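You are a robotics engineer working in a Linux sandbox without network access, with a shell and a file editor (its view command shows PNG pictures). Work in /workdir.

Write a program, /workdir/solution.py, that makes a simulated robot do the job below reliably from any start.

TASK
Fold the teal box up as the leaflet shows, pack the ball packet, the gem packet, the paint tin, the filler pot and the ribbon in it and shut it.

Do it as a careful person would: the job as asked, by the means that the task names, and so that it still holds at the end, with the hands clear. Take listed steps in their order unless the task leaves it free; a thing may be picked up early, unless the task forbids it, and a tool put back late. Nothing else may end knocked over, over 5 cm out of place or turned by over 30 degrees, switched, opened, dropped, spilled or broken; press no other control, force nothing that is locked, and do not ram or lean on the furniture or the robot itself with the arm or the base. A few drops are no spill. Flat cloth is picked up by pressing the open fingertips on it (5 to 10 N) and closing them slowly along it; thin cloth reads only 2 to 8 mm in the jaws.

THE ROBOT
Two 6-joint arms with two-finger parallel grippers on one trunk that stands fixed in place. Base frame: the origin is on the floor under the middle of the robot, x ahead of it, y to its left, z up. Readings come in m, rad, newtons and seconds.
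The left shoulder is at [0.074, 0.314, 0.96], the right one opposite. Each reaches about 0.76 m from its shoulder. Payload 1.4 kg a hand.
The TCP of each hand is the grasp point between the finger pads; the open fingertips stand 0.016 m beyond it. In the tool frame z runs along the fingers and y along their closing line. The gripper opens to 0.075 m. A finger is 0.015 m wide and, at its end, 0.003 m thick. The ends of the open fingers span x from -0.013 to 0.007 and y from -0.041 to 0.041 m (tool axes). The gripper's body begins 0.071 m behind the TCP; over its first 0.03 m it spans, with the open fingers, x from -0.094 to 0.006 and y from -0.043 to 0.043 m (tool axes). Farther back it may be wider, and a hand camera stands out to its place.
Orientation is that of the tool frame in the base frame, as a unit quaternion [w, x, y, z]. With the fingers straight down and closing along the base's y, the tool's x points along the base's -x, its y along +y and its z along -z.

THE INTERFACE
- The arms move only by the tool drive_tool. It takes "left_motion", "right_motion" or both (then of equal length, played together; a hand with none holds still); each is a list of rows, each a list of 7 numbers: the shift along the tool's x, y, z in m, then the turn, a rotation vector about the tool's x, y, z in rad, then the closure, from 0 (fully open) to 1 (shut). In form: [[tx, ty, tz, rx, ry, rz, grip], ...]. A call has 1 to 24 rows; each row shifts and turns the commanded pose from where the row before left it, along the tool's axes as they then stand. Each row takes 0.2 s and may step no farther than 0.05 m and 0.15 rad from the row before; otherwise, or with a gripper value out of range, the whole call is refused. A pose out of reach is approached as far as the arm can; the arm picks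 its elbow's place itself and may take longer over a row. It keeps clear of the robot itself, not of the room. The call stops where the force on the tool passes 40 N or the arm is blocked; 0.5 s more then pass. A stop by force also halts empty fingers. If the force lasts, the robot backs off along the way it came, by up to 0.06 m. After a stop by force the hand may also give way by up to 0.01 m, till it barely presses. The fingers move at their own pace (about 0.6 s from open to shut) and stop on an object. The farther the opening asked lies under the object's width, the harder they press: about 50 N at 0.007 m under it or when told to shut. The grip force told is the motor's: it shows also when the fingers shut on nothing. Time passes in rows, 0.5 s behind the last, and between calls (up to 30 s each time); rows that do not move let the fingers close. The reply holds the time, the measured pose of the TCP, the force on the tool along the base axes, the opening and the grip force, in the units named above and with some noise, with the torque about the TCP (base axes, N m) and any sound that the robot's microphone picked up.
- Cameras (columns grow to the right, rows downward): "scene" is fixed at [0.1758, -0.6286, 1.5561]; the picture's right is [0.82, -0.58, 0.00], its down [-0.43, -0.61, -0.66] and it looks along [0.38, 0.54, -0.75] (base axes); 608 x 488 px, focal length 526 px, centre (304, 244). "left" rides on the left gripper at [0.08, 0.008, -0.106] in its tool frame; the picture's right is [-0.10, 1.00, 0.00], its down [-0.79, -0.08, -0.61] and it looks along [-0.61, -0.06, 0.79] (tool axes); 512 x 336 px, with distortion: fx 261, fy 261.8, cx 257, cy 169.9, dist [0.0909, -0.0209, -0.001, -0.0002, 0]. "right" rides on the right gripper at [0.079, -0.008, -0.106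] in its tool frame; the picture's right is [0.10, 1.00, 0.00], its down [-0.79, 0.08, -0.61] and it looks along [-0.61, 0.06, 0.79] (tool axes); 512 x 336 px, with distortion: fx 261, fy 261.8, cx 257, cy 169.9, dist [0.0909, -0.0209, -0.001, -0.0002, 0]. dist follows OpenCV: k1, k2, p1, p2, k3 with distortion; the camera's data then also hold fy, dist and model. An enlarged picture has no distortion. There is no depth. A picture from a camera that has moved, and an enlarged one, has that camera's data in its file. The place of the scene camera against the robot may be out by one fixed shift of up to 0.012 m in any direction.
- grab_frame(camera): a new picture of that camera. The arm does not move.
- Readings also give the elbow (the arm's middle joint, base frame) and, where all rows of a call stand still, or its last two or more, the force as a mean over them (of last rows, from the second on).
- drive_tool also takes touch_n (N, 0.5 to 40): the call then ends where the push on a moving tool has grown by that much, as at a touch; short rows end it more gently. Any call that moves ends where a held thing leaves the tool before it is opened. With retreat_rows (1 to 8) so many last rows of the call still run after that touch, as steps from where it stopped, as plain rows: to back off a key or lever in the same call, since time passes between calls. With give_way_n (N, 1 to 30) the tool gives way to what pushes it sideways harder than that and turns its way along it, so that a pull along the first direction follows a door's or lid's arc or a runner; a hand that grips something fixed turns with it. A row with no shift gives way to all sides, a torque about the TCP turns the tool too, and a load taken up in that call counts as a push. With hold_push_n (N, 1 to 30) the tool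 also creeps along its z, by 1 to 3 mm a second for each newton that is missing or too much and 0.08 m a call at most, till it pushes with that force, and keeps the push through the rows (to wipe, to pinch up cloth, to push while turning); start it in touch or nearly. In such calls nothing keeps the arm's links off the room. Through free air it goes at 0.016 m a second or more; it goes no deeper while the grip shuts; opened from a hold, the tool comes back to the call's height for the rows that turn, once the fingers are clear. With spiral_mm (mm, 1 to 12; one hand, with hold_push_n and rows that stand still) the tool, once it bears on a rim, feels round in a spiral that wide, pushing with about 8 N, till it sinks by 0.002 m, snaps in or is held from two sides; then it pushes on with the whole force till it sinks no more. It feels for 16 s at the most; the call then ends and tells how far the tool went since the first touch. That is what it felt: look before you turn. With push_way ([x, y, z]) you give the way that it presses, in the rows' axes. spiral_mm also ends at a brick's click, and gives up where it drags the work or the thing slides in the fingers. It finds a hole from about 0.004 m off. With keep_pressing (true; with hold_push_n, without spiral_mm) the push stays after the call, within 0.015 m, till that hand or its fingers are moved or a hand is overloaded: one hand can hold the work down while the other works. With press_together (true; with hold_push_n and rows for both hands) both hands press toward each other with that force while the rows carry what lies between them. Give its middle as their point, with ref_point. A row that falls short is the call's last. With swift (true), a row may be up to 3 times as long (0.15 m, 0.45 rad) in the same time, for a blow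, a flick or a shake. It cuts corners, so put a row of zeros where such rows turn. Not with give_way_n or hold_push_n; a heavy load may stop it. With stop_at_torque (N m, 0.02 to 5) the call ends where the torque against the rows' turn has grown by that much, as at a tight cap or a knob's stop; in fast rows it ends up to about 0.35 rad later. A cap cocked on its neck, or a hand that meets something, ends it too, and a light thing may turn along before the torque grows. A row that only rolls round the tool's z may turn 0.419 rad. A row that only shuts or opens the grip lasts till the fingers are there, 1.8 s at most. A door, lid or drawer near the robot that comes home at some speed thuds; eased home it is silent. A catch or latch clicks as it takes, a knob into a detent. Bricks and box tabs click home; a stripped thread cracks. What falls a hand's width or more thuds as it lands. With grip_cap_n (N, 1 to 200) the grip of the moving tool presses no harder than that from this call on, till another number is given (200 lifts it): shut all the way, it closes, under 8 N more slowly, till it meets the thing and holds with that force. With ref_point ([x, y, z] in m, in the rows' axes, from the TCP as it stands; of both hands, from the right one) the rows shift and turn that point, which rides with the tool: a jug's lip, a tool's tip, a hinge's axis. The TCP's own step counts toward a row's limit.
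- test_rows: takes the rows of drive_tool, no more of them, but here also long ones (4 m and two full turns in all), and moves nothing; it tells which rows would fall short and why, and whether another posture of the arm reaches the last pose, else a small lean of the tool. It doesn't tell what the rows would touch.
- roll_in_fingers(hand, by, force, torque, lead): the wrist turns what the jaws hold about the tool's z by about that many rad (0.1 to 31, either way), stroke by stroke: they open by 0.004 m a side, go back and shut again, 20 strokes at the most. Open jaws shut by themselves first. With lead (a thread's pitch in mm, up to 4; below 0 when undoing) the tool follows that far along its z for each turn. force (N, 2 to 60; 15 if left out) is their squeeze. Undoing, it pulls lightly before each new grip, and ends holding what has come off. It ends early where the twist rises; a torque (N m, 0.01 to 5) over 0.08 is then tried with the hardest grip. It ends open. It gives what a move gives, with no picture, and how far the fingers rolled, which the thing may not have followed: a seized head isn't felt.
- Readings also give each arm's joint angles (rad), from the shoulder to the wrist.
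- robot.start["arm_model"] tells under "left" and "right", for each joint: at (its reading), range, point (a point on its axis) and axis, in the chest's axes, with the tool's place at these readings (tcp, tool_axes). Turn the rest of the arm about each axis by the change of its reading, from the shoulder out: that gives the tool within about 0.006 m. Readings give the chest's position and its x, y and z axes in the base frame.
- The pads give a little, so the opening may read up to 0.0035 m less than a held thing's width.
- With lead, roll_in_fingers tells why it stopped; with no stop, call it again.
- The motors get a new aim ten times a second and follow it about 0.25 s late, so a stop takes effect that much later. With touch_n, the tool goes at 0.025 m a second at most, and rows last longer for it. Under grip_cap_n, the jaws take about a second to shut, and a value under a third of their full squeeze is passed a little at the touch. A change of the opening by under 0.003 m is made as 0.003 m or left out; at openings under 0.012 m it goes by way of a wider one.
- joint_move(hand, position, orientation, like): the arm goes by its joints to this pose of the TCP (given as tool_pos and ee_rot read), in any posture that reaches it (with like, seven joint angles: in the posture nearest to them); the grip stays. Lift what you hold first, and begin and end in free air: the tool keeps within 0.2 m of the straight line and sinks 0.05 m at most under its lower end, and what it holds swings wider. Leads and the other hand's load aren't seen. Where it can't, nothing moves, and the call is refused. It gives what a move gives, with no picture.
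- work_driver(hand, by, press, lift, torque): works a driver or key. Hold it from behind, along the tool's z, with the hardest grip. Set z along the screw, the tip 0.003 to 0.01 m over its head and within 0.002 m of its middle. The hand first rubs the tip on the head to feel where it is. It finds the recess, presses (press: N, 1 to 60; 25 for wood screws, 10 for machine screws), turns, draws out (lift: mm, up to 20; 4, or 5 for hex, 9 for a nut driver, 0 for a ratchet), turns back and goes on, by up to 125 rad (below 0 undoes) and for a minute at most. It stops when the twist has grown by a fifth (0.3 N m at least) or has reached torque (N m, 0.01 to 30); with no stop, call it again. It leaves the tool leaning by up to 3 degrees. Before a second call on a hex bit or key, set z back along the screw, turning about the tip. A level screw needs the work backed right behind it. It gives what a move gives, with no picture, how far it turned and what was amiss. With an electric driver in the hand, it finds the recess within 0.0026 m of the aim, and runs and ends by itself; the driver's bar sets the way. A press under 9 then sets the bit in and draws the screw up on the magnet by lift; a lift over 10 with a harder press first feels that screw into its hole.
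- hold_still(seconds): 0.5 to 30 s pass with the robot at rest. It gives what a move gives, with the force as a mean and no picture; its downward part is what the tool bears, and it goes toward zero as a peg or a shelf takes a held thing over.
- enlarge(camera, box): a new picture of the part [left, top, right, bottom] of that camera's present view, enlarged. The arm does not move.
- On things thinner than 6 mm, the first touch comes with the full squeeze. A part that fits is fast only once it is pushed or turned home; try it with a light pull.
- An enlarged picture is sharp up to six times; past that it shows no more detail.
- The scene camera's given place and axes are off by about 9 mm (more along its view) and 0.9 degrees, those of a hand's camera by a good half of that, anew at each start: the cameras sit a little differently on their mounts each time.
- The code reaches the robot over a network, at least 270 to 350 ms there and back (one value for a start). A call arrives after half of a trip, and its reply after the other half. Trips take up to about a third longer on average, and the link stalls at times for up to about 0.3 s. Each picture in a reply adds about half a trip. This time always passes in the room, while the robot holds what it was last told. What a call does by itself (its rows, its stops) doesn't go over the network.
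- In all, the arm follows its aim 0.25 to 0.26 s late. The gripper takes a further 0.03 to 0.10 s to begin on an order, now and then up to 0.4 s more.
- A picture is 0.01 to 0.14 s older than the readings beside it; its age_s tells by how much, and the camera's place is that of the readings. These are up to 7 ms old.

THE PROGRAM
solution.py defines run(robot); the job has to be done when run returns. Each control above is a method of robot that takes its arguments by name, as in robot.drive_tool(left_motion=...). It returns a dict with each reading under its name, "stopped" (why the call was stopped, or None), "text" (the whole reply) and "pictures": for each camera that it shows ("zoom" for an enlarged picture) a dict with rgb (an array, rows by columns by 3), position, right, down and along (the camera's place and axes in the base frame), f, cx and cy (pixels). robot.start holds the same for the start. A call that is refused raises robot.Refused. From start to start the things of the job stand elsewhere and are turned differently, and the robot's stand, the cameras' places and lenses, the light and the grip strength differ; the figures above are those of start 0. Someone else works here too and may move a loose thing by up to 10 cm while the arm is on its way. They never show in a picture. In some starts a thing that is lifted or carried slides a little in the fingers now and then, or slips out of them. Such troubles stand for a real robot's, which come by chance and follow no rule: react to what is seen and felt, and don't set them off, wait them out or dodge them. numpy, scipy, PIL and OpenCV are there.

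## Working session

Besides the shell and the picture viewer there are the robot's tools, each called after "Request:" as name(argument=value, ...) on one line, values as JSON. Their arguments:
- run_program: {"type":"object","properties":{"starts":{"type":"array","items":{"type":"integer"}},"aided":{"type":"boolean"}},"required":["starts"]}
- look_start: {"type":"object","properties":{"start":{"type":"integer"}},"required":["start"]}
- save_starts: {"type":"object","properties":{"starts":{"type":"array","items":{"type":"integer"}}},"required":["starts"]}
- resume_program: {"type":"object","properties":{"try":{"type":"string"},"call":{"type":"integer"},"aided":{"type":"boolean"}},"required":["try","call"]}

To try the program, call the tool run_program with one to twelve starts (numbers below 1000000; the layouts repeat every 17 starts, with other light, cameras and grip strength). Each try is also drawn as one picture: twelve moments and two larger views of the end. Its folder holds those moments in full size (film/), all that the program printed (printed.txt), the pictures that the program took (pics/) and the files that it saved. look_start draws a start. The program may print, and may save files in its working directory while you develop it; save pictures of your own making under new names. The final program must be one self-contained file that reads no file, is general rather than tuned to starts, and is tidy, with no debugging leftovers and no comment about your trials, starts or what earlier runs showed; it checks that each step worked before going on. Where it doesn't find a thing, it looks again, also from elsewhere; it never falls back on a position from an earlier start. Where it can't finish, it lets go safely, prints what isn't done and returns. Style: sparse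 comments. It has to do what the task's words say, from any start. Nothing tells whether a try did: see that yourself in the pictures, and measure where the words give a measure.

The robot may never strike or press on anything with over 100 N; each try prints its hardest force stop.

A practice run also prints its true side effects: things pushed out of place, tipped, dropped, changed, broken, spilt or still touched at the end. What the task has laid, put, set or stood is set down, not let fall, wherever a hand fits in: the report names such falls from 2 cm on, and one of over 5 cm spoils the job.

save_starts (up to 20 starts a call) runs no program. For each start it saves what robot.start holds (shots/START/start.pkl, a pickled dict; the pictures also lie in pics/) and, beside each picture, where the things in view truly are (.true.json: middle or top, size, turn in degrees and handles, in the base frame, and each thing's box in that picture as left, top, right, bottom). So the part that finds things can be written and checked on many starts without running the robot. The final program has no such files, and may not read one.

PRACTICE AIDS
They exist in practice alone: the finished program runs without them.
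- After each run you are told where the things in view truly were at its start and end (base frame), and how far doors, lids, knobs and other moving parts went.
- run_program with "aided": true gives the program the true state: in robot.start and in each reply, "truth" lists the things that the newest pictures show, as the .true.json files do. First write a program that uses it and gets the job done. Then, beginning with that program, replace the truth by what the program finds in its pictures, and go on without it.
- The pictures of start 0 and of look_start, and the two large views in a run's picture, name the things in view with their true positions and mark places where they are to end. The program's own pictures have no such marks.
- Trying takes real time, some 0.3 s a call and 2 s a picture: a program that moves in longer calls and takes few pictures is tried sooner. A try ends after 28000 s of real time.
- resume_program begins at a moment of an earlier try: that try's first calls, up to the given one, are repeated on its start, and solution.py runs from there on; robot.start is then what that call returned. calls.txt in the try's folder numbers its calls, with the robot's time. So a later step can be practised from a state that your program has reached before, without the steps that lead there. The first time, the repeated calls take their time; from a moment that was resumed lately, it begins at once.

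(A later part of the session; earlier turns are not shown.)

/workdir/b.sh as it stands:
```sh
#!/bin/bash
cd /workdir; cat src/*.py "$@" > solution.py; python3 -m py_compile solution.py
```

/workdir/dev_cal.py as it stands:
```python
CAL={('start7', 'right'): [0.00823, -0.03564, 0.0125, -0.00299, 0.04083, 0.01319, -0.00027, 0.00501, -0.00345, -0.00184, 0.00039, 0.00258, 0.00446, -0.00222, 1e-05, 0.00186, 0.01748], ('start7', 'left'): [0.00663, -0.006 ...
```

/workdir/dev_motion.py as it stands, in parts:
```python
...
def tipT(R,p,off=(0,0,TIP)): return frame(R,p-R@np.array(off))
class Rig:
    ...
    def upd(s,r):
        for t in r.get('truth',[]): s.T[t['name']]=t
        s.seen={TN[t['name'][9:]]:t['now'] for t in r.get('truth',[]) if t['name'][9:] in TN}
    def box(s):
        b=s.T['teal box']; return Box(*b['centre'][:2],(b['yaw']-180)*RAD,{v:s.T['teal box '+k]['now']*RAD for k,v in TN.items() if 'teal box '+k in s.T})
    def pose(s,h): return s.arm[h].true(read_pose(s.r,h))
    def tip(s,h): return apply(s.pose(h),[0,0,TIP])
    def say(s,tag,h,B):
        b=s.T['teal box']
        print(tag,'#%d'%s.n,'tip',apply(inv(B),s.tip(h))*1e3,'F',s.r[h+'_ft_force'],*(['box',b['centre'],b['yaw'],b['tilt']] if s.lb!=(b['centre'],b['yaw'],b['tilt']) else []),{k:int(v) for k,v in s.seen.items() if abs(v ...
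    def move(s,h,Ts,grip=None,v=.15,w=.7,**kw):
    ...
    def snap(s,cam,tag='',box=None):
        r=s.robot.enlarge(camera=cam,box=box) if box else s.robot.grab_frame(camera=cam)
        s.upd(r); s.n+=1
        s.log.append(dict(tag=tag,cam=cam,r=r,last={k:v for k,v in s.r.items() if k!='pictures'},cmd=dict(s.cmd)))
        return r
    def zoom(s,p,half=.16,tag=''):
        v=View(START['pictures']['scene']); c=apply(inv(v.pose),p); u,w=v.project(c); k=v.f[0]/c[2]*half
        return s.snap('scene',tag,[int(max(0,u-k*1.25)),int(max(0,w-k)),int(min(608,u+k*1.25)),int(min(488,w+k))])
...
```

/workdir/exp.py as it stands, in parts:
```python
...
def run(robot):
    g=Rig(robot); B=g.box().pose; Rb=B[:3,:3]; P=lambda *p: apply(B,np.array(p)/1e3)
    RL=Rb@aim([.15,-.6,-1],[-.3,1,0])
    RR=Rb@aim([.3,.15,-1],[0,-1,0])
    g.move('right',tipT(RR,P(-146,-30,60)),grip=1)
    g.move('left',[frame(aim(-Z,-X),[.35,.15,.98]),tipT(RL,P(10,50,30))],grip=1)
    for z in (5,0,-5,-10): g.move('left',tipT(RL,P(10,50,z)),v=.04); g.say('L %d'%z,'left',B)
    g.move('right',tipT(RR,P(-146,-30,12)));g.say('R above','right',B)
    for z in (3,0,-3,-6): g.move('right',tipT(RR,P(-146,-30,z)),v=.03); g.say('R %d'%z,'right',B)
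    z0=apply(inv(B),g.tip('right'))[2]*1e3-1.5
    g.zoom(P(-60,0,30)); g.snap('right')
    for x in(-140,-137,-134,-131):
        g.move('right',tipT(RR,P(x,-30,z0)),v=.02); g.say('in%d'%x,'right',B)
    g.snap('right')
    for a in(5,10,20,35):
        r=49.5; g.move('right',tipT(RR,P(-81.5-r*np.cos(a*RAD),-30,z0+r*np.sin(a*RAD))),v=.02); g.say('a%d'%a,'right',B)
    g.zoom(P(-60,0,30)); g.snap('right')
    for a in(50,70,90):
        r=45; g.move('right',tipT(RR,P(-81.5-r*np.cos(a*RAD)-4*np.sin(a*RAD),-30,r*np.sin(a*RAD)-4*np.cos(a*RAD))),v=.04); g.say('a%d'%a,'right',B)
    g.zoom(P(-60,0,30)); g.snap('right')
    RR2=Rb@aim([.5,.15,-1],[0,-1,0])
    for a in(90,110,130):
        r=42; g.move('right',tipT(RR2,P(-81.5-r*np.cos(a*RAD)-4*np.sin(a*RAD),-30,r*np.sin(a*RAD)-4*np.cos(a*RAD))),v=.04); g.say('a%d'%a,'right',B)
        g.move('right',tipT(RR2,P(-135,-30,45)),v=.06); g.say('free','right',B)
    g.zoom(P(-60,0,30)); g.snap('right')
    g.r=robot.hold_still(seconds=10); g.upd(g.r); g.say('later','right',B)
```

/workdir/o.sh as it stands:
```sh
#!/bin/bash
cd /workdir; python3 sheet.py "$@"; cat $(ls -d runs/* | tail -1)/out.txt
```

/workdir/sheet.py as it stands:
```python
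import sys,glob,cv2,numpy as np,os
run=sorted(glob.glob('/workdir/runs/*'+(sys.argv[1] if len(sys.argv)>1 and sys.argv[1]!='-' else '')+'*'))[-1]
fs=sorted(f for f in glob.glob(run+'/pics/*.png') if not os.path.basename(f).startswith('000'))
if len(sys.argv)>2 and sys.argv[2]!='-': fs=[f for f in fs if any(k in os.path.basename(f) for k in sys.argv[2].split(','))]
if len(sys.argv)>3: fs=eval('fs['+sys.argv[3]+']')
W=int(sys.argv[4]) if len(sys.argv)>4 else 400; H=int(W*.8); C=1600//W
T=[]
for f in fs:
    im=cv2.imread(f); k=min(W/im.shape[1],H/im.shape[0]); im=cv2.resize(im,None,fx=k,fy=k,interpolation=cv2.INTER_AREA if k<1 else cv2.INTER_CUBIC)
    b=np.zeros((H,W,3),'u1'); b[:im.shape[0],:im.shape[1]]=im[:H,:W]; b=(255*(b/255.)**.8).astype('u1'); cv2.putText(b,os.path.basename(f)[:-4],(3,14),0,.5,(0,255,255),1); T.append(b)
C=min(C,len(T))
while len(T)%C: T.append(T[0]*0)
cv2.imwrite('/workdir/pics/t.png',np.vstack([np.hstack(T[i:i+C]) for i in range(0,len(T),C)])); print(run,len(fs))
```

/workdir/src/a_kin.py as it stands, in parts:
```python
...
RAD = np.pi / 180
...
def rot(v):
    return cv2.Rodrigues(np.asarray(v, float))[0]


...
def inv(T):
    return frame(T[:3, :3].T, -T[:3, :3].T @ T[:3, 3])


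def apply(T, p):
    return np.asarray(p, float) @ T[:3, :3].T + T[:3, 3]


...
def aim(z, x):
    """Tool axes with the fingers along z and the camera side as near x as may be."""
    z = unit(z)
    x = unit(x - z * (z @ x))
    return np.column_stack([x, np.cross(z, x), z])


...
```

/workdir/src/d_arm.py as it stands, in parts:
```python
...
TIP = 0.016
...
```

Request:
run_program(starts=[7], aided=true)

```text
start 7: the program ran to its end; ended at 59 s after 38 calls; force stops 0; side effects: kit box is still touched; picture: runs/007_start7/film.png
truly, at the start (base frame, m): teal box middle [0.4, -0.177, 0.741], turned 173.0 degrees; ball packet middle [0.422, 0.274, 0.758], turned 70.0 degrees; teal box inside top [0.4, -0.179, 0.743], turned 173.0 degrees; gem packet middle [0.511, 0.283, 0.757], turned 70.0 degrees; paint tin middle [0.561, 0.179, 0.758], turned 70.0 degrees; filler pot middle [0.589, 0.254, 0.758], turned 70.0 degrees; ribbon middle [0.483, 0.208, 0.757], turned 70.0 degrees; teal box right front ear middle [0.306, -0.053, 0.741], turned to -0.0 degrees (shut 90.0, open 0.0); teal box right side middle [0.292, -0.165, 0.741], turned to -0.0 degrees (shut 90.0, open 0.0); teal box front wall middle [0.413, -0.065, 0.741], turned to -0.0 degrees (shut 90.0, open 0.0); teal box wall top middle [0.417, -0.035, 0.741], turned to -0.0 degrees (shut 90.0, open 0.0); teal box inner wall middle [0.42, -0.006, 0.741], turned to -0.0 degrees (shut 90.0, open 0.0); supplies board middle [0.486, 0.25, 0.758], turned 70.0 degrees; teal box right back ear middle [0.279, -0.276, 0.741], turned to 0.0 degrees (shut 90.0, open 0.0); teal box back wall middle [0.386, -0.29, 0.741], turned to -0.0 degrees (shut 90.0, open 0.0); teal box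 left front ear middle [0.52, -0.078, 0.741], turned to -0.0 degrees (shut 90.0, open 0.0)
truly, at the end (base frame, m): teal box middle [0.401, -0.179, 0.741], turned 173.0 degrees; ball packet middle [0.422, 0.274, 0.758], turned 70.0 degrees; teal box inside top [0.401, -0.181, 0.743], turned 173.0 degrees; gem packet middle [0.511, 0.283, 0.757], turned 70.0 degrees; paint tin middle [0.561, 0.179, 0.758], turned 70.0 degrees; filler pot middle [0.589, 0.254, 0.758], turned 70.0 degrees; ribbon middle [0.483, 0.208, 0.757], turned 70.0 degrees; teal box front wall middle [0.415, -0.067, 0.742], turned to 0.0 degrees (shut 90.0, open 0.0); teal box right side middle [0.294, -0.166, 0.742], turned to 0.0 degrees (shut 90.0, open 0.0); teal box wall top middle [0.418, -0.037, 0.742], turned to -0.0 degrees (shut 90.0, open 0.0); teal box right back ear middle [0.28, -0.278, 0.742], turned to 0.0 degrees (shut 90.0, open 0.0); teal box left side middle [0.509, -0.192, 0.742], turned to 0.0 degrees (shut 90.0, open 0.0); teal box left front ear middle [0.522, -0.081, 0.742], turned to 0.0 degrees (shut 90.0, open 0.0); teal box inner wall middle [0.422, -0.008, 0.742], turned to -0.0 degrees (shut 90.0, open 0.0); teal box right front ear middle [0.307, -0.055, 0.742], turned to -0.0 degrees (shut 90.0, open 0.0); teal box back wall middle [0.388, -0.292, 0.741], turned to -0.0 degrees (shut 90.0, open 0.0)
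truly, parts that move: teal box right front ear turns from 90 (shut) to 0 (open) degrees: -0 at the start, -0 to -0 on the way, -0 at the end; teal box right side turns from 90 (shut) to 0 (open) degrees: -0 at the start, -0 to -0 on the way, 0 at the end; teal box front wall turns from 90 (shut) to 0 (open) degrees: -0 at the start, -0 to -0 on the way, 0 at the end; teal box wall top turns from 90 (shut) to 0 (open) degrees: -0 at the start, -0 to -0 on the way, -0 at the end; teal box inner wall turns from 90 (shut) to 0 (open) degrees: -0 at the start, -0 to -0 on the way, -0 at the end; teal box right back ear turns from 90 (shut) to 0 (open) degrees: 0 at the start, 0 to 0 on the way, 0 at the end; teal box back wall turns from 90 (shut) to 0 (open) degrees: -0 at the start, -0 to -0 on the way, -0 at the end; teal box left front ear turns from 90 (shut) to 0 (open) degrees: -0 at the start, -0 to -0 on the way, 0 at the end
```

```bash
cd /workdir; ./o.sh
```

```text
/workdir/runs/007_start7 9
L 5 #3 tip [11.4 51.4  9.7] F [-5.6, 5.6, 2.2] box [0.4, -0.177, 0.741] 173.0 0 {}
L 0 #4 tip [11.  50.9  4.4] F [1.3, -1.3, 0.3] {}
L -5 #5 tip [11.8 49.6  3.8] F [-0.9, -0.2, 1.3] box [0.4, -0.178, 0.742] 173.0 0 {}
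L -10 #6 tip [13.4 48.8  3.7] F [-0.2, 0.8, 2.9] box [0.401, -0.179, 0.742] 173.0 0 {}
R above #7 tip [-142.9  -29.6   13.6] F [-1.4, 0.8, 2.4] box [0.401, -0.179, 0.741] 173.0 0 {}
R 3 #8 tip [-143.4  -30.2    4.4] F [-1.2, 0.5, 0.9] {}
R 0 #9 tip [-143.9  -30.1    1.1] F [-0.3, -0.2, 1.0] {}
R -3 #10 tip [-144.3  -29.9   -1. ] F [1.6, 0.5, 3.3] {}
R -6 #11 tip [-144.2  -30.1   -1.1] F [-1.5, 0.1, 7.3] {}
in-140 #14 tip [-143.1  -30.9   -1. ] F [-4.2, 0.7, 7.2] {}
in-137 #15 tip [-142.8  -30.9   -1. ] F [-6.6, 0.8, 8.2] {}
in-134 #16 tip [-142.6  -30.9   -1.1] F [-8.3, 1.6, 11.1] {}
in-131 #17 tip [-142.5  -30.8   -1.2] F [-8.5, 0.9, 12.6] {}
a5 #19 tip [-139.1  -31.9   -0.3] F [-1.3, 0.1, 0.8] {}
a10 #20 tip [-133.1  -29.8    5.3] F [0.5, -0.4, -2.1] {}
a20 #21 tip [-129.9  -29.1   13.8] F [0.2, -0.9, 0.9] {}
a35 #22 tip [-124.7  -29.9   24.4] F [0.8, 2.0, -2.9] {}
a50 #25 tip [-115.3  -31.4   30.6] F [-2.4, -2.0, -0.4] {}
a70 #26 tip [-102.5  -30.9   39.5] F [-1.8, -0.3, -0.8] {}
a90 #27 tip [-86.6 -29.6  44.6] F [-2.1, -0.1, 1.0] {}
a90 #30 tip [-85.5 -29.3  41.8] F [1.2, 1.1, -0.7] {}
free #31 tip [-133.2  -27.4   44.7] F [1.6, 0.0, -1.1] {}
a110 #32 tip [-73.5 -30.2  39.5] F [-1.9, 0.1, 1.8] {}
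free #33 tip [-131.5  -27.7   44.8] F [2.0, 0.1, 0.1] {}
a130 #34 tip [-59.3 -29.9  33.7] F [-2.4, -0.9, 1.2] {}
free #35 tip [-133.6  -28.6   44.3] F [2.2, 0.8, -1.1] {}
later #37 tip [-134.1  -28.9   44.6] F [1.8, 0.2, -1.4] {}
```

View /workdir/pics/t.png

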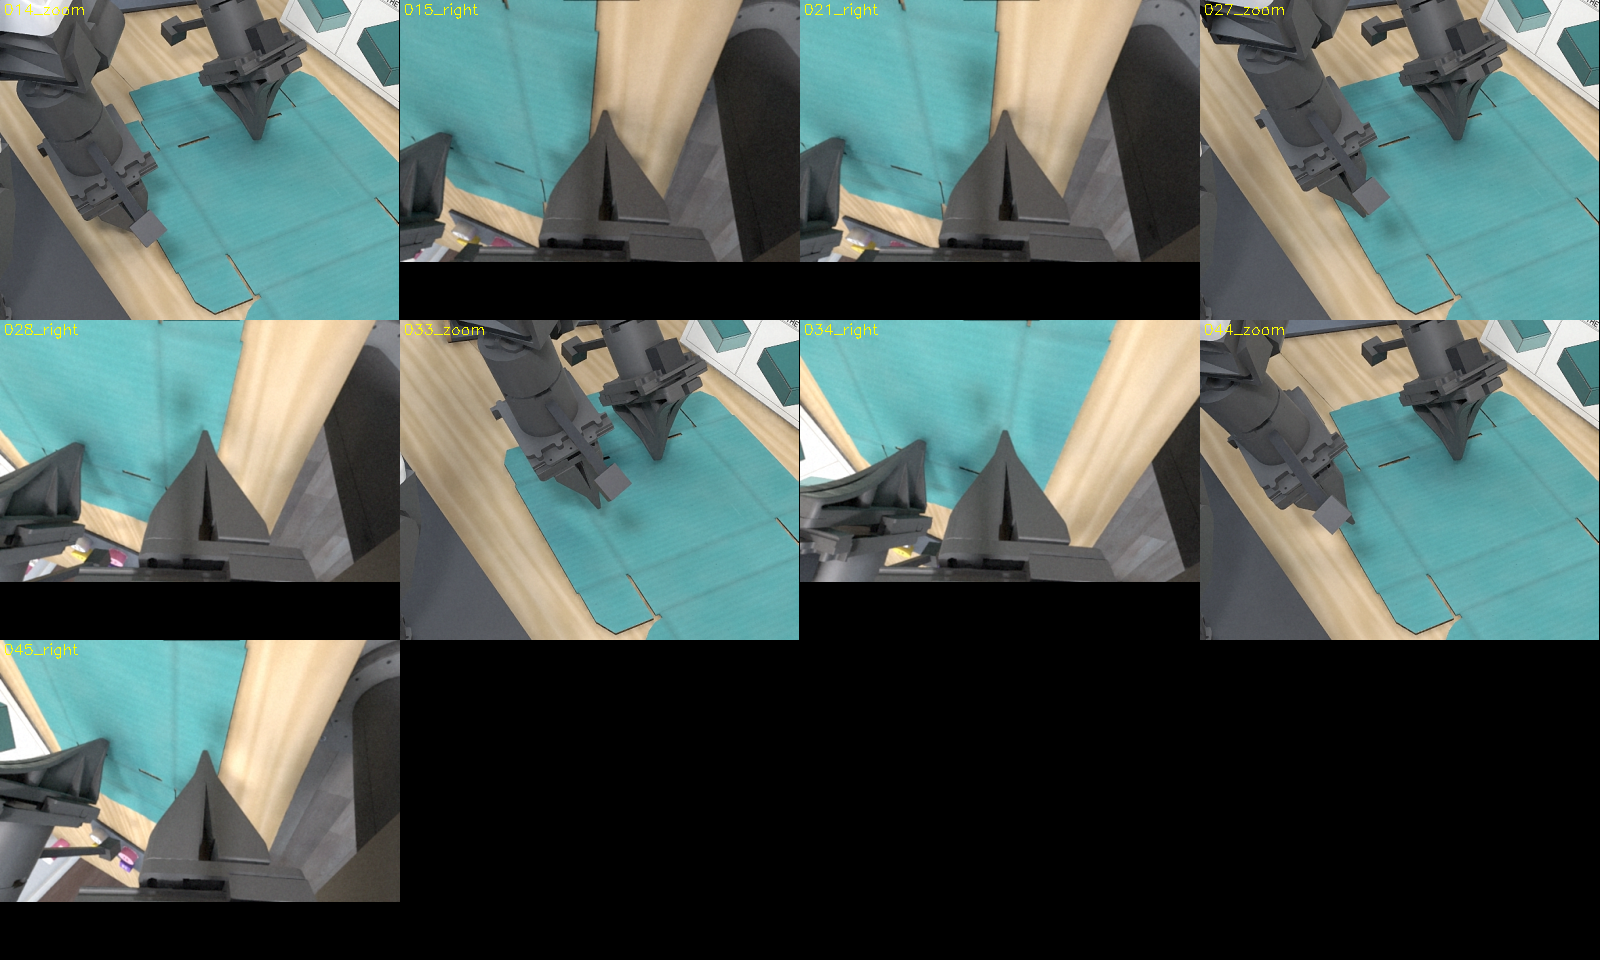

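```bash
cd /workdir; python3 - <<'E'
s=open('/workdir/exp.py').read()
s=s.replace("for z in (5,0,-5,-10):","for z in (5,-10,-25):")
a=s.index("    g.move('right',tipT(RR,P(-146,-30,12)))"); b=s.index("    g.zoom(P(-60,0,30)); g.snap('right')\n    for a in(50")
s=s[:a]+"""    B=g.box().pose
    g.move('right',tipT(RR,P(-143,-30,12)));g.say('R above','right',B)
    for z in (0,-4): g.move('right',tipT(RR,P(-143,-30,z)),v=.03); g.say('R %d'%z,'right',B)
    z0=apply(inv(B),g.tip('right'))[2]*1e3+.5
    for x in(-143,-138,-134,-130):
        g.move('right',tipT(RR,P(x,-30,z0)),v=.02); g.say('in%d'%x,'right',B)
    g.snap('right')
    for a in(5,10,20,35):
        r=48; g.move('right',tipT(RR,P(-81.5-r*np.cos(a*RAD),-30,z0+r*np.sin(a*RAD))),v=.02); g.say('a%d'%a,'right',B)
"""+s[b:]
open('/workdir/exp.py','w').write(s)
E
./b.sh dev_cal.py dev_start.py dev_motion.py exp.py
```

```text
(no output)
```

Request:
run_program(starts=[7], aided=true)

```text
start 7: the program ran to its end; ended at 56 s after 33 calls; force stops 0; side effects: kit box is still touched; picture: runs/008_start7/film.png
truly, at the start (base frame, m): teal box middle [0.4, -0.177, 0.741], turned 173.0 degrees; ball packet middle [0.422, 0.274, 0.758], turned 70.0 degrees; teal box inside top [0.4, -0.179, 0.743], turned 173.0 degrees; gem packet middle [0.511, 0.283, 0.757], turned 70.0 degrees; paint tin middle [0.561, 0.179, 0.758], turned 70.0 degrees; filler pot middle [0.589, 0.254, 0.758], turned 70.0 degrees; ribbon middle [0.483, 0.208, 0.757], turned 70.0 degrees; teal box right front ear middle [0.306, -0.053, 0.741], turned to -0.0 degrees (shut 90.0, open 0.0); teal box right side middle [0.292, -0.165, 0.741], turned to -0.0 degrees (shut 90.0, open 0.0); teal box front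 wall middle [0.413, -0.065, 0.741], turned to -0.0 degrees (shut 90.0, open 0.0); teal box wall top middle [0.417, -0.035, 0.741], turned to -0.0 degrees (shut 90.0, open 0.0); teal box inner wall middle [0.42, -0.006, 0.741], turned to -0.0 degrees (shut 90.0, open 0.0); supplies board middle [0.486, 0.25, 0.758], turned 70.0 degrees; teal box right back ear middle [0.279, -0.276, 0.741], turned to 0.0 degrees (shut 90.0, open 0.0); teal box back wall middle [0.386, -0.29, 0.741], turned to -0.0 degrees (shut 90.0, open 0.0); teal box left front ear middle [0.52, -0.078, 0.741], turned to -0.0 degrees (shut 90.0, open 0.0)
truly, at the end (base frame, m): teal box middle [0.405, -0.184, 0.741], turned 173.0 degrees; ball packet middle [0.422, 0.274, 0.758], turned 70.0 degrees; teal box inside top [0.404, -0.186, 0.743], turned 173.0 degrees; gem packet middle [0.511, 0.283, 0.757], turned 70.0 degrees; paint tin middle [0.561, 0.179, 0.758], turned 70.0 degrees; filler pot middle [0.589, 0.254, 0.758], turned 70.0 degrees; ribbon middle [0.483, 0.208, 0.757], turned 70.0 degrees; teal box front wall middle [0.418, -0.072, 0.742], turned to 0.0 degrees (shut 90.0, open 0.0); teal box right side middle [0.297, -0.171, 0.742], turned to 0.1 degrees (shut 90.0, open 0.0); teal box wall top middle [0.422, -0.042, 0.742], turned to -0.0 degrees (shut 90.0, open 0.0); teal box right back ear middle [0.284, -0.283, 0.742], turned to 0.0 degrees (shut 90.0, open 0.0); teal box left side middle [0.512, -0.197, 0.742], turned to 0.0 degrees (shut 90.0, open 0.0); teal box left front ear middle [0.525, -0.086, 0.742], turned to 0.0 degrees (shut 90.0, open 0.0); teal box inner wall middle [0.425, -0.013, 0.742], turned to -0.0 degrees (shut 90.0, open 0.0); teal box right front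 ear middle [0.311, -0.06, 0.742], turned to 0.0 degrees (shut 90.0, open 0.0); teal box back wall middle [0.391, -0.297, 0.741], turned to 0.0 degrees (shut 90.0, open 0.0)
truly, parts that move: teal box right front ear turns from 90 (shut) to 0 (open) degrees: -0 at the start, -0 to -0 on the way, 0 at the end; teal box right side turns from 90 (shut) to 0 (open) degrees: -0 at the start, -0 to 0.1 on the way, 0.1 at the end; teal box front wall turns from 90 (shut) to 0 (open) degrees: -0 at the start, -0 to -0 on the way, 0 at the end; teal box wall top turns from 90 (shut) to 0 (open) degrees: -0 at the start, -0 to -0 on the way, -0 at the end; teal box inner wall turns from 90 (shut) to 0 (open) degrees: -0 at the start, -0 to -0 on the way, -0 at the end; teal box right back ear turns from 90 (shut) to 0 (open) degrees: 0 at the start, 0 to 0 on the way, 0 at the end; teal box back wall turns from 90 (shut) to 0 (open) degrees: -0 at the start, -0 to -0 on the way, 0 at the end; teal box left front ear turns from 90 (shut) to 0 (open) degrees: -0 at the start, -0 to -0 on the way, 0 at the end
```

```bash
cd /workdir; ./o.sh
```

```text
/workdir/runs/008_start7 7
L 5 #3 tip [12.7 51.  10.7] F [1.0, -1.1, 2.3] box [0.4, -0.177, 0.741] 173.0 0 {}
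L -10 #4 tip [13.2 48.   3.4] F [-1.9, 2.9, 3.9] box [0.401, -0.179, 0.741] 173.0 0 {}
L -25 #5 tip [16.6 43.6  2.4] F [-4.7, 4.1, 6.3] box [0.403, -0.183, 0.741] 173.0 0 {}
R above #6 tip [-140.8  -27.1   13.5] F [-0.4, 0.7, 1.9] {}
R 0 #7 tip [-141.6  -28.3    1.8] F [-0.7, 0.8, 2.2] {}
R -4 #8 tip [-141.2  -29.    -1. ] F [-2.7, -0.1, 6.5] {}
in-143 #9 tip [-142.2  -29.5   -0.7] F [1.3, 0.9, -1.7] {}
in-138 #10 tip [-139.3  -30.1   -0.2] F [-2.6, -0.2, 1.0] {}
in-134 #11 tip [-136.9  -30.6   -0.8] F [1.1, 2.0, 0.0] {}
in-130 #12 tip [-136.6  -30.9   -0.9] F [-4.0, 1.4, 4.6] {}
a5 #14 tip [-135.   -32.2    0.4] F [-0.8, 0.0, -1.1] box [0.404, -0.184, 0.741] 173.0 0 {}
a10 #15 tip [-130.4  -31.     6.3] F [-1.1, 0.2, -2.4] {}
a20 #16 tip [-128.7  -29.3   14. ] F [0.0, -0.1, -0.9] {}
a35 #17 tip [-122.7  -31.    24.5] F [-0.5, 0.7, -3.6] {}
a50 #20 tip [-115.4  -30.7   31.2] F [-1.4, -0.4, -3.0] {}
a70 #21 tip [-101.3  -30.6   40.6] F [-1.0, -0.9, -1.3] box [0.405, -0.184, 0.741] 173.0 0 {}
a90 #22 tip [-86.5 -30.2  46.1] F [-1.7, -0.5, 1.0] {}
a90 #25 tip [-84.8 -30.2  41.8] F [1.6, 0.4, 0.3] {}
free #26 tip [-134.2  -28.8   44.4] F [0.7, 0.1, -0.8] {}
a110 #27 tip [-72.7 -30.4  40.9] F [-2.1, 0.4, 0.9] {}
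free #28 tip [-132.9  -28.7   42.9] F [1.5, -0.5, -2.3] {}
a130 #29 tip [-57.7 -30.5  33.7] F [-2.0, -0.6, 2.1] {}
free #30 tip [-133.5  -28.1   42.2] F [1.7, 1.4, 0.3] {}
later #32 tip [-135.5  -30.1   42.1] F [0.2, -0.1, 0.0] {}
```

View /workdir/pics/t.png

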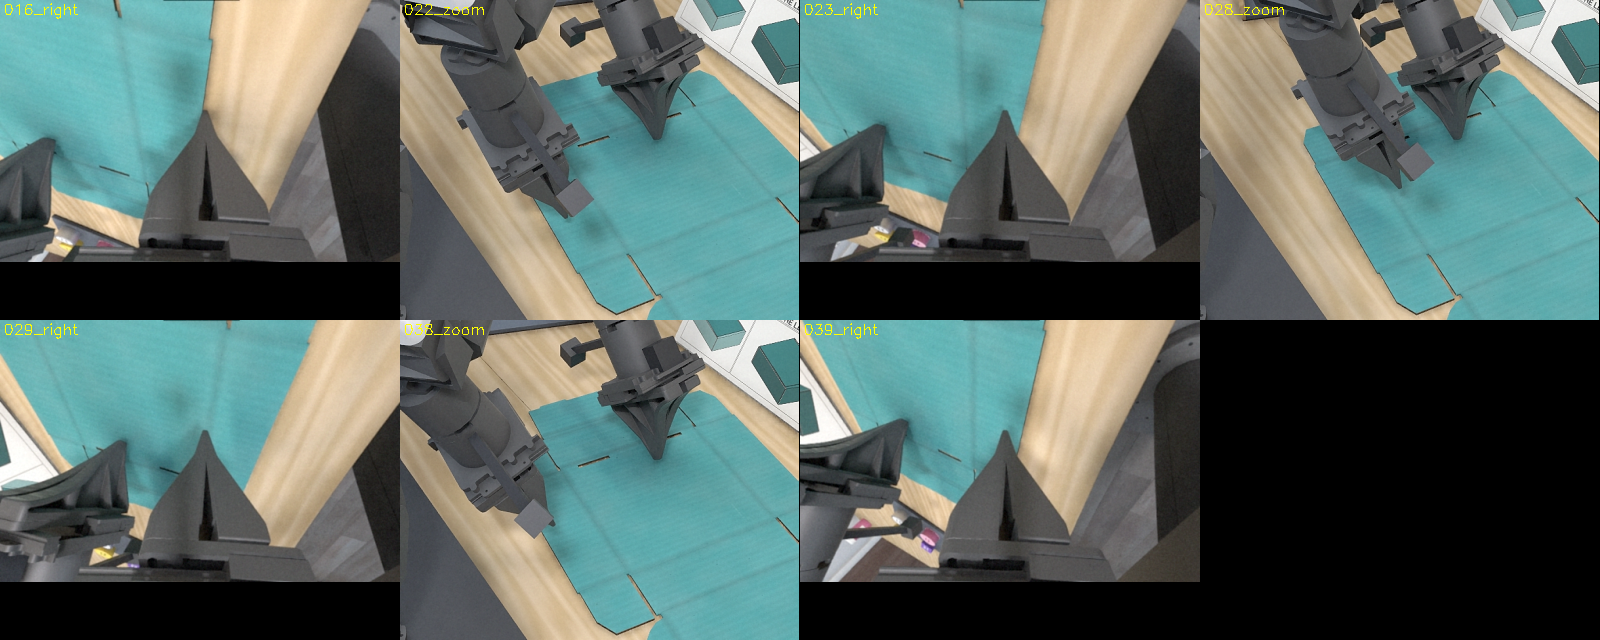

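```bash
cd /workdir
cat > exp.py <<'E'
@quiet
def run(robot):
    g=Rig(robot); B=g.box().pose; Rb=B[:3,:3]; P=lambda *p: apply(B,np.array(p)/1e3); h='right'
    def hand(rho,w,xa,z,s=-1):
        R=Rb@rot(Y*(-s)*rho*RAD)@aim(-Z,-Y)
        side=np.sign(R[:,1]@Rb[:,0])*-s
        return tipT(R,P(xa,-10,z),(0,side*w/2e3,TIP))
    def say(t):
        g.say(t,h,B); T=inv(B)@g.pose(h); w=g.r[h+'_gripper_width']
        print('     tips',apply(T,[0,w/2,TIP])*1e3,apply(T,[0,-w/2,TIP])*1e3,'w',w*1e3,g.r[h+'_gripper_force'])
    g.move(h,[hand(-1.5,75,-66,60),hand(-1.5,75,-66,10)],grip=0); say('above')
    for z in (0,-5,-10): g.move(h,hand(-1.5,75,-66,z),v=.03); say('z%d'%z)
    g.snap(h)
    for w in(70,66,62):
        g.move(h,hand(-1.5,w,-66-(75-w)/2,-10),grip=1-w/75,v=.03); say('w%d'%w)
    g.snap(h); g.zoom(P(-60,0,30))
    w=62;xa=-72.5
    for rho in(3,8,15,22):
        g.move(h,hand(rho,w,xa,-10),w=.2); say('rho%d'%rho)
    g.snap(h); g.zoom(P(-60,0,30))
    for w,rho in((55,26),(45,26),(30,20),(20,20),(10,25)):
        g.move(h,hand(rho,w,xa,-10),grip=1-w/75,w=.2); say('rho%d'%rho)
    g.snap(h); g.zoom(P(-60,0,30))
    g.move(h,hand(rho,75,xa,-10),grip=0); say('open')
    g.snap(h); g.zoom(P(-60,0,30))
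E
./b.sh dev_cal.py dev_start.py dev_motion.py exp.py
```

```text
(no output)
```

Request:
run_program(starts=[7], aided=true)

```text
start 7: the program ran to its end; ended at 30 s after 26 calls; force stops 0; side effects: kit box is still touched; picture: runs/009_start7/film.png
truly, at the start (base frame, m): teal box middle [0.4, -0.177, 0.741], turned 173.0 degrees; ball packet middle [0.422, 0.274, 0.758], turned 70.0 degrees; teal box inside top [0.4, -0.179, 0.743], turned 173.0 degrees; gem packet middle [0.511, 0.283, 0.757], turned 70.0 degrees; paint tin middle [0.561, 0.179, 0.758], turned 70.0 degrees; filler pot middle [0.589, 0.254, 0.758], turned 70.0 degrees; ribbon middle [0.483, 0.208, 0.757], turned 70.0 degrees; teal box right front ear middle [0.306, -0.053, 0.741], turned to -0.0 degrees (shut 90.0, open 0.0); teal box right side middle [0.292, -0.165, 0.741], turned to -0.0 degrees (shut 90.0, open 0.0); teal box front wall middle [0.413, -0.065, 0.741], turned to -0.0 degrees (shut 90.0, open 0.0); teal box wall top middle [0.417, -0.035, 0.741], turned to -0.0 degrees (shut 90.0, open 0.0); teal box inner wall middle [0.42, -0.006, 0.741], turned to -0.0 degrees (shut 90.0, open 0.0); supplies board middle [0.486, 0.25, 0.758], turned 70.0 degrees; teal box right back ear middle [0.279, -0.276, 0.741], turned to 0.0 degrees (shut 90.0, open 0.0); teal box back wall middle [0.386, -0.29, 0.741], turned to -0.0 degrees (shut 90.0, open 0.0); teal box left front ear middle [0.52, -0.078, 0.741], turned to -0.0 degrees (shut 90.0, open 0.0)
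truly, at the end (base frame, m): teal box middle [0.402, -0.179, 0.741], turned 173.0 degrees; ball packet middle [0.422, 0.274, 0.758], turned 70.0 degrees; teal box inside top [0.402, -0.18, 0.743], turned 173.0 degrees; gem packet middle [0.511, 0.283, 0.757], turned 70.0 degrees; paint tin middle [0.561, 0.179, 0.758], turned 70.0 degrees; filler pot middle [0.589, 0.254, 0.758], turned 70.0 degrees; ribbon middle [0.483, 0.208, 0.757], turned 70.0 degrees; teal box right side middle [0.295, -0.166, 0.742], turned to 0.0 degrees (shut 90.0, open 0.0); teal box right back ear middle [0.282, -0.278, 0.742], turned to 0.0 degrees (shut 90.0, open 0.0); teal box right front ear middle [0.308, -0.054, 0.742], turned to 0.1 degrees (shut 90.0, open 0.0); teal box back wall middle [0.389, -0.291, 0.742], turned to 0.0 degrees (shut 90.0, open 0.0); teal box front wall middle [0.415, -0.066, 0.742], turned to 0.0 degrees (shut 90.0, open 0.0); teal box wall top middle [0.419, -0.036, 0.742], turned to -0.0 degrees (shut 90.0, open 0.0); teal box inner wall middle [0.422, -0.007, 0.742], turned to -0.0 degrees (shut 90.0, open 0.0); teal box left side middle [0.509, -0.191, 0.742], turned to 0.0 degrees (shut 90.0, open 0.0); teal box right lid wing middle [0.279, -0.39, 0.742], turned to 0.0 degrees (shut 90.0, open 0.0)
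truly, parts that move: teal box right front ear turns from 90 (shut) to 0 (open) degrees: -0 at the start, -0 to 0.1 on the way, 0.1 at the end; teal box right side turns from 90 (shut) to 0 (open) degrees: -0 at the start, -0 to 5.2 on the way, 0 at the end; teal box front wall turns from 90 (shut) to 0 (open) degrees: -0 at the start, -0 to -0 on the way, 0 at the end; teal box wall top turns from 90 (shut) to 0 (open) degrees: -0 at the start, -0 to -0 on the way, -0 at the end; teal box inner wall turns from 90 (shut) to 0 (open) degrees: -0 at the start, -0 to -0 on the way, -0 at the end; teal box right back ear turns from 90 (shut) to 0 (open) degrees: 0 at the start, 0 to 0 on the way, 0 at the end; teal box back wall turns from 90 (shut) to 0 (open) degrees: -0 at the start, -0 to -0 on the way, 0 at the end; teal box left front ear turns from 90 (shut) to 0 (open) degrees: -0 at the start, -0 to -0 on the way, -0 at the end
```

```bash
cd /workdir; ./o.sh
```

```text
/workdir/runs/009_start7 9
above #1 tip [-102.2   -9.5   11.5] F [-0.3, 0.1, 2.5] box [0.4, -0.177, 0.741] 173.0 0 {}
     tips [-139.6   -9.3   10.3] [-64.7  -9.6  12.7] w 75.0 0.1
z0 #2 tip [-101.9   -9.4    2.4] F [-0.4, -0.3, 0.5] {}
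     tips [-139.4   -9.3    1.3] [-64.4  -9.5   3.6] w 75.0 0.0
z-5 #3 tip [-101.1   -9.4   -0.2] F [-1.4, 0.5, 5.2] {}
     tips [-138.6   -9.2   -1.4] [-63.6  -9.5   0.9] w 75.0 0.1
z-10 #4 tip [-101.1   -9.3   -0.5] F [-2.7, 0.6, 9.0] {}
     tips [-138.4   -9.1   -1.8] [-63.7  -9.5   0.8] w 74.80000000000001 0.1
w70 #6 tip [-100.2   -9.1   -0.7] F [-2.0, -0.3, 8.5] box [0.399, -0.177, 0.741] 173.0 0 {}
     tips [-135.3   -9.    -1.9] [-65.   -9.2   0.5] w 70.3 3.3
w66 #7 tip [-100.2   -9.1   -0.7] F [-1.5, 0.1, 9.2] box [0.401, -0.177, 0.741] 173.0 0 {}
     tips [-133.6   -8.9   -1.9] [-66.7  -9.3   0.5] w 66.9 2.5
w62 #8 tip [-100.4   -9.1   -0.6] F [-0.5, 0.3, 9.7] box [0.403, -0.178, 0.741] 173.0 0 {}
     tips [-131.8   -8.9   -1.7] [-69.1  -9.3   0.6] w 62.7 4.1
rho3 #11 tip [-100.    -8.8    1.7] F [-3.6, 0.6, 7.6] {'near': 5}
     tips [-131.3   -8.6    2.8] [-68.6  -9.    0.6] w 62.7 3.4
rho8 #12 tip [-99.5  -9.    4.5] F [-3.7, -0.2, 7.4] {}
     tips [-130.2   -8.9    8.4] [-68.8  -9.1   0.7] w 61.9 0.1
rho15 #13 tip [-99.   -8.9   8.5] F [-2.2, 0.2, 7.6] {}
     tips [-129.1   -8.7   15.9] [-69.   -9.1   1. ] w 61.9 0.0
rho22 #14 tip [-97.8  -9.   12.4] F [-1.5, 0.2, 7.5] {}
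     tips [-126.7   -8.9   23.5] [-69.   -9.2   1.2] w 61.9 0.1
rho26 #17 tip [-96.1  -8.4  13.1] F [-2.2, 0.7, 6.0] box [0.402, -0.178, 0.741] 173.0 0 {}
     tips [-120.7   -8.2   24.8] [-71.4  -8.6   1.4] w 54.6 0.1
rho26 #18 tip [-94.9  -8.8  11.5] F [-1.8, 0.9, 5.1] {}
     tips [-114.7   -8.6   21.4] [-75.1  -8.9   1.7] w 44.2 0.0
rho20 #19 tip [-91.2  -7.1   6.9] F [4.2, 1.5, 4.8] {}
     tips [-105.2   -7.    12.5] [-77.2  -7.1   1.2] w 30.200000000000003 0.1
rho20 #20 tip [-89.5  -7.7   5.1] F [-1.5, 0.5, 5.7] box [0.401, -0.178, 0.741] 173.0 0 {}
     tips [-98.7  -7.6   8.8] [-80.3  -7.8   1.4] w 19.900000000000002 0.1
rho25 #21 tip [-84.8  -7.3   3.5] F [-3.1, 1.0, 4.7] {}
     tips [-89.   -7.3   5.6] [-80.5  -7.4   1.3] w 9.5 0.0
open #24 tip [-112.8   -6.8   18.4] F [2.8, 1.8, 5.9] box [0.402, -0.179, 0.741] 173.0 0 {}
     tips [-145.9   -6.3   35.2] [-79.7  -7.2   1.6] w 74.2 0.0
```

View /workdir/pics/t.png

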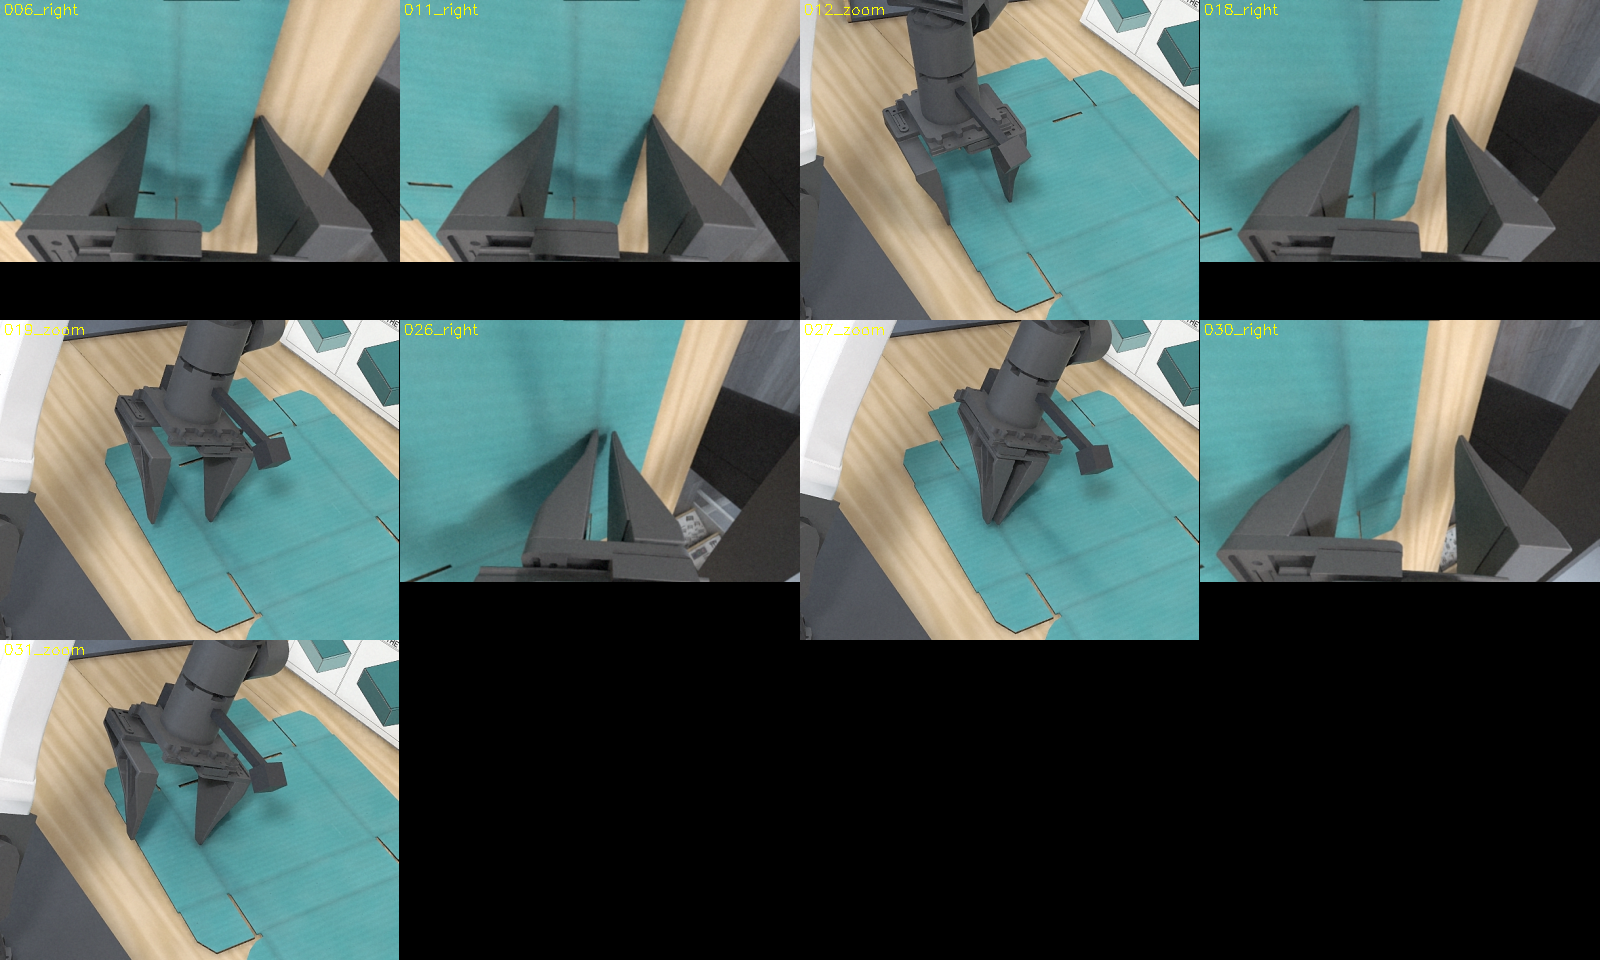

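```bash
cd /workdir; python3 - <<'E'
s=open('/workdir/exp.py').read()
a=s.index("    g.move(h,[hand(-1.5,75,-66,60)")
s=s[:a]+"""    g.move(h,[hand(-1.3,75,-65,60),hand(-1.3,75,-65,10),],grip=0); say('above')
    g.move(h,hand(-1.3,75,-65,-13),v=.03); say('z')
    g.move(h,hand(-1.3,70,-67.5,-13),grip=1,v=.03,grip_cap_n=5); say('shut')
    for rho in(-1,3,8,15,22,30,38,45):
        w=g.r[h+'_gripper_width']*1e3; xa=apply(inv(B)@g.pose(h),[0,-w/2e3,TIP])[0]*1e3 if rho<0 else xa
        g.move(h,hand(rho,w,xa,-13),w=.2); say('rho%d'%rho)
        if rho in(8,30,45): g.snap(h); g.zoom(P(-60,0,30))
    g.move(h,hand(rho,75,xa,-10),grip=0); say('open')
    g.move(h,hand(rho,75,xa,20),grip=0); say('up')
    g.snap(h); g.zoom(P(-60,0,30))
    g.r=robot.hold_still(seconds=10); g.upd(g.r); say('later')
"""
open('/workdir/exp.py','w').write(s)
E
./b.sh dev_cal.py dev_start.py dev_motion.py exp.py
```

```text
(no output)
```

Request:
run_program(starts=[7], aided=true)

```text
start 7: the program ran to its end; ended at 40 s after 22 calls; force stops 0; side effects: none; picture: runs/010_start7/film.png
truly, at the start (base frame, m): teal box middle [0.4, -0.177, 0.741], turned 173.0 degrees; ball packet middle [0.422, 0.274, 0.758], turned 70.0 degrees; teal box inside top [0.4, -0.179, 0.743], turned 173.0 degrees; gem packet middle [0.511, 0.283, 0.757], turned 70.0 degrees; paint tin middle [0.561, 0.179, 0.758], turned 70.0 degrees; filler pot middle [0.589, 0.254, 0.758], turned 70.0 degrees; ribbon middle [0.483, 0.208, 0.757], turned 70.0 degrees; teal box right front ear middle [0.306, -0.053, 0.741], turned to -0.0 degrees (shut 90.0, open 0.0); teal box right side middle [0.292, -0.165, 0.741], turned to -0.0 degrees (shut 90.0, open 0.0); teal box front wall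 middle [0.413, -0.065, 0.741], turned to -0.0 degrees (shut 90.0, open 0.0); teal box wall top middle [0.417, -0.035, 0.741], turned to -0.0 degrees (shut 90.0, open 0.0); teal box inner wall middle [0.42, -0.006, 0.741], turned to -0.0 degrees (shut 90.0, open 0.0); supplies board middle [0.486, 0.25, 0.758], turned 70.0 degrees; teal box right back ear middle [0.279, -0.276, 0.741], turned to 0.0 degrees (shut 90.0, open 0.0); teal box back wall middle [0.386, -0.29, 0.741], turned to -0.0 degrees (shut 90.0, open 0.0); teal box left front ear middle [0.52, -0.078, 0.741], turned to -0.0 degrees (shut 90.0, open 0.0)
truly, at the end (base frame, m): teal box middle [0.398, -0.177, 0.742], turned 174.0 degrees; ball packet middle [0.422, 0.274, 0.758], turned 70.0 degrees; teal box inside top [0.397, -0.179, 0.743], turned 174.0 degrees; gem packet middle [0.511, 0.283, 0.757], turned 70.0 degrees; paint tin middle [0.561, 0.179, 0.758], turned 70.0 degrees; filler pot middle [0.589, 0.254, 0.758], turned 70.0 degrees; ribbon middle [0.483, 0.208, 0.757], turned 70.0 degrees; teal box right side middle [0.29, -0.165, 0.742], turned to 0.1 degrees (shut 90.0, open 0.0); teal box right back ear middle [0.278, -0.277, 0.742], turned to 0.0 degrees (shut 90.0, open 0.0); teal box back wall middle [0.385, -0.289, 0.742], turned to 0.0 degrees (shut 90.0, open 0.0); teal box right front ear middle [0.303, -0.053, 0.742], turned to 0.0 degrees (shut 90.0, open 0.0); teal box front wall middle [0.41, -0.064, 0.742], turned to 0.0 degrees (shut 90.0, open 0.0); teal box wall top middle [0.414, -0.035, 0.742], turned to 0.0 degrees (shut 90.0, open 0.0); teal box left side middle [0.505, -0.189, 0.742], turned to 0.0 degrees (shut 90.0, open 0.0); teal box inner wall middle [0.417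, -0.005, 0.742], turned to 0.0 degrees (shut 90.0, open 0.0); teal box left back ear middle [0.492, -0.301, 0.742], turned to 0.0 degrees (shut 90.0, open 0.0)
truly, parts that move: teal box right front ear turns from 90 (shut) to 0 (open) degrees: -0 at the start, -0 to -0 on the way, 0 at the end; teal box right side turns from 90 (shut) to 0 (open) degrees: -0 at the start, -0 to 12.1 on the way, 0.1 at the end; teal box front wall turns from 90 (shut) to 0 (open) degrees: -0 at the start, -0 to -0 on the way, 0 at the end; teal box wall top turns from 90 (shut) to 0 (open) degrees: -0 at the start, -0 to -0 on the way, 0 at the end; teal box inner wall turns from 90 (shut) to 0 (open) degrees: -0 at the start, -0 to -0 on the way, 0 at the end; teal box right back ear turns from 90 (shut) to 0 (open) degrees: 0 at the start, 0 to 0 on the way, 0 at the end; teal box back wall turns from 90 (shut) to 0 (open) degrees: -0 at the start, -0 to -0 on the way, 0 at the end; teal box left front ear turns from 90 (shut) to 0 (open) degrees: -0 at the start, -0 to -0 on the way, -0 at the end
```

```bash
cd /workdir; ./o.sh
```

```text
/workdir/runs/010_start7 8
above #1 tip [-100.7   -9.6   11.7] F [-0.3, 0.0, 2.5] box [0.4, -0.177, 0.741] 173.0 0 {}
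     tips [-138.2   -9.5   10.7] [-63.2  -9.8  12.7] w 75.0 0.1
z #2 tip [-100.5   -9.9   -0.6] F [-4.2, -0.9, 11.7] {}
     tips [-137.9   -9.8   -1.7] [-63.1 -10.1   0.6] w 74.80000000000001 0.0
shut #3 tip [-99.6 -10.2  -1. ] F [-3.5, -0.1, 12.6] {}
     tips [-134.6  -10.1   -2.4] [-64.7 -10.3   0.4] w 70.0 6.9
rho-1 #4 tip [-99.4 -10.3  -0.7] F [-5.3, 1.8, 11.9] {}
     tips [-134.4  -10.2   -1.7] [-64.5 -10.4   0.3] w 70.0 6.9
rho3 #5 tip [-99.4 -10.1   1.5] F [-5.2, -0.1, 8.7] {'near': 5}
     tips [-134.3  -10.     2.7] [-64.6 -10.2   0.4] w 69.7 6.5
rho8 #6 tip [-98.6  -9.9   5. ] F [-3.6, 1.0, 8.4] {'near': 12}
     tips [-133.1   -9.8    9.2] [-64.2  -9.9   0.7] w 69.4 4.8
rho15 #9 tip [-93.3  -9.3   7. ] F [-0.8, -0.9, 7.8] box [0.398, -0.177, 0.741] 173.0 0 {}
     tips [-118.8   -9.3   13.2] [-67.9  -9.3   0.8] w 52.400000000000006 0.0
rho22 #10 tip [-87.   -9.1   6.4] F [-4.7, -0.6, 5.6] box [0.395, -0.176, 0.741] 174.0 0 {}
     tips [-99.6  -9.1  11.4] [-74.3  -9.2   1.4] w 27.2 0.1
rho30 #11 tip [-80.8  -8.9   1.3] F [-2.1, 0.2, 2.9] box [0.393, -0.176, 0.741] 174.0 0 {}
     tips [-80.8  -8.9   1.3] [-80.8  -8.9   1.3] w 0.0 0.0
rho38 #14 tip [-78.2  -9.9   0.7] F [-6.3, 0.5, 4.7] box [0.394, -0.176, 0.741] 174.0 0 {}
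     tips [-78.2  -9.9   0.7] [-78.2  -9.9   0.7] w 0.0 0.1
margin right 0.01
rho45 #15 tip [-74.9  -9.6   0.6] F [-4.7, -0.1, 2.2] box [0.395, -0.177, 0.741] 174.0 0 {}
     tips [-74.9  -9.6   0.6] [-74.9  -9.6   0.6] w 0.0 0.1
open #18 tip [-92.8  -7.3  28.5] F [6.7, 3.0, 2.7] box [0.398, -0.177, 0.741] 174.0 0 {}
     tips [-118.4   -6.3   55.4] [-67.3  -8.3   1.7] w 74.2 0.0
margin right -0.0
  ! right hand out of reach, approached as far as the arm can: row 1 (row 1: joint 4 at its end (1 is at the shoulder); short by 0.005 m and 0.0 rad)
up #19 tip [-91.2  -9.6  41.8] F [2.8, 1.4, -2.5] box [0.398, -0.177, 0.742] 174.0 0 {}
     tips [-117.4   -9.2   68.3] [-65.  -10.   15.3] w 74.5 0.0
later #21 tip [-91.3  -9.7  41.8] F [1.9, -0.4, -1.6] {}
     tips [-117.4   -9.4   68.3] [-65.1 -10.   15.3] w 74.5 0.1
```

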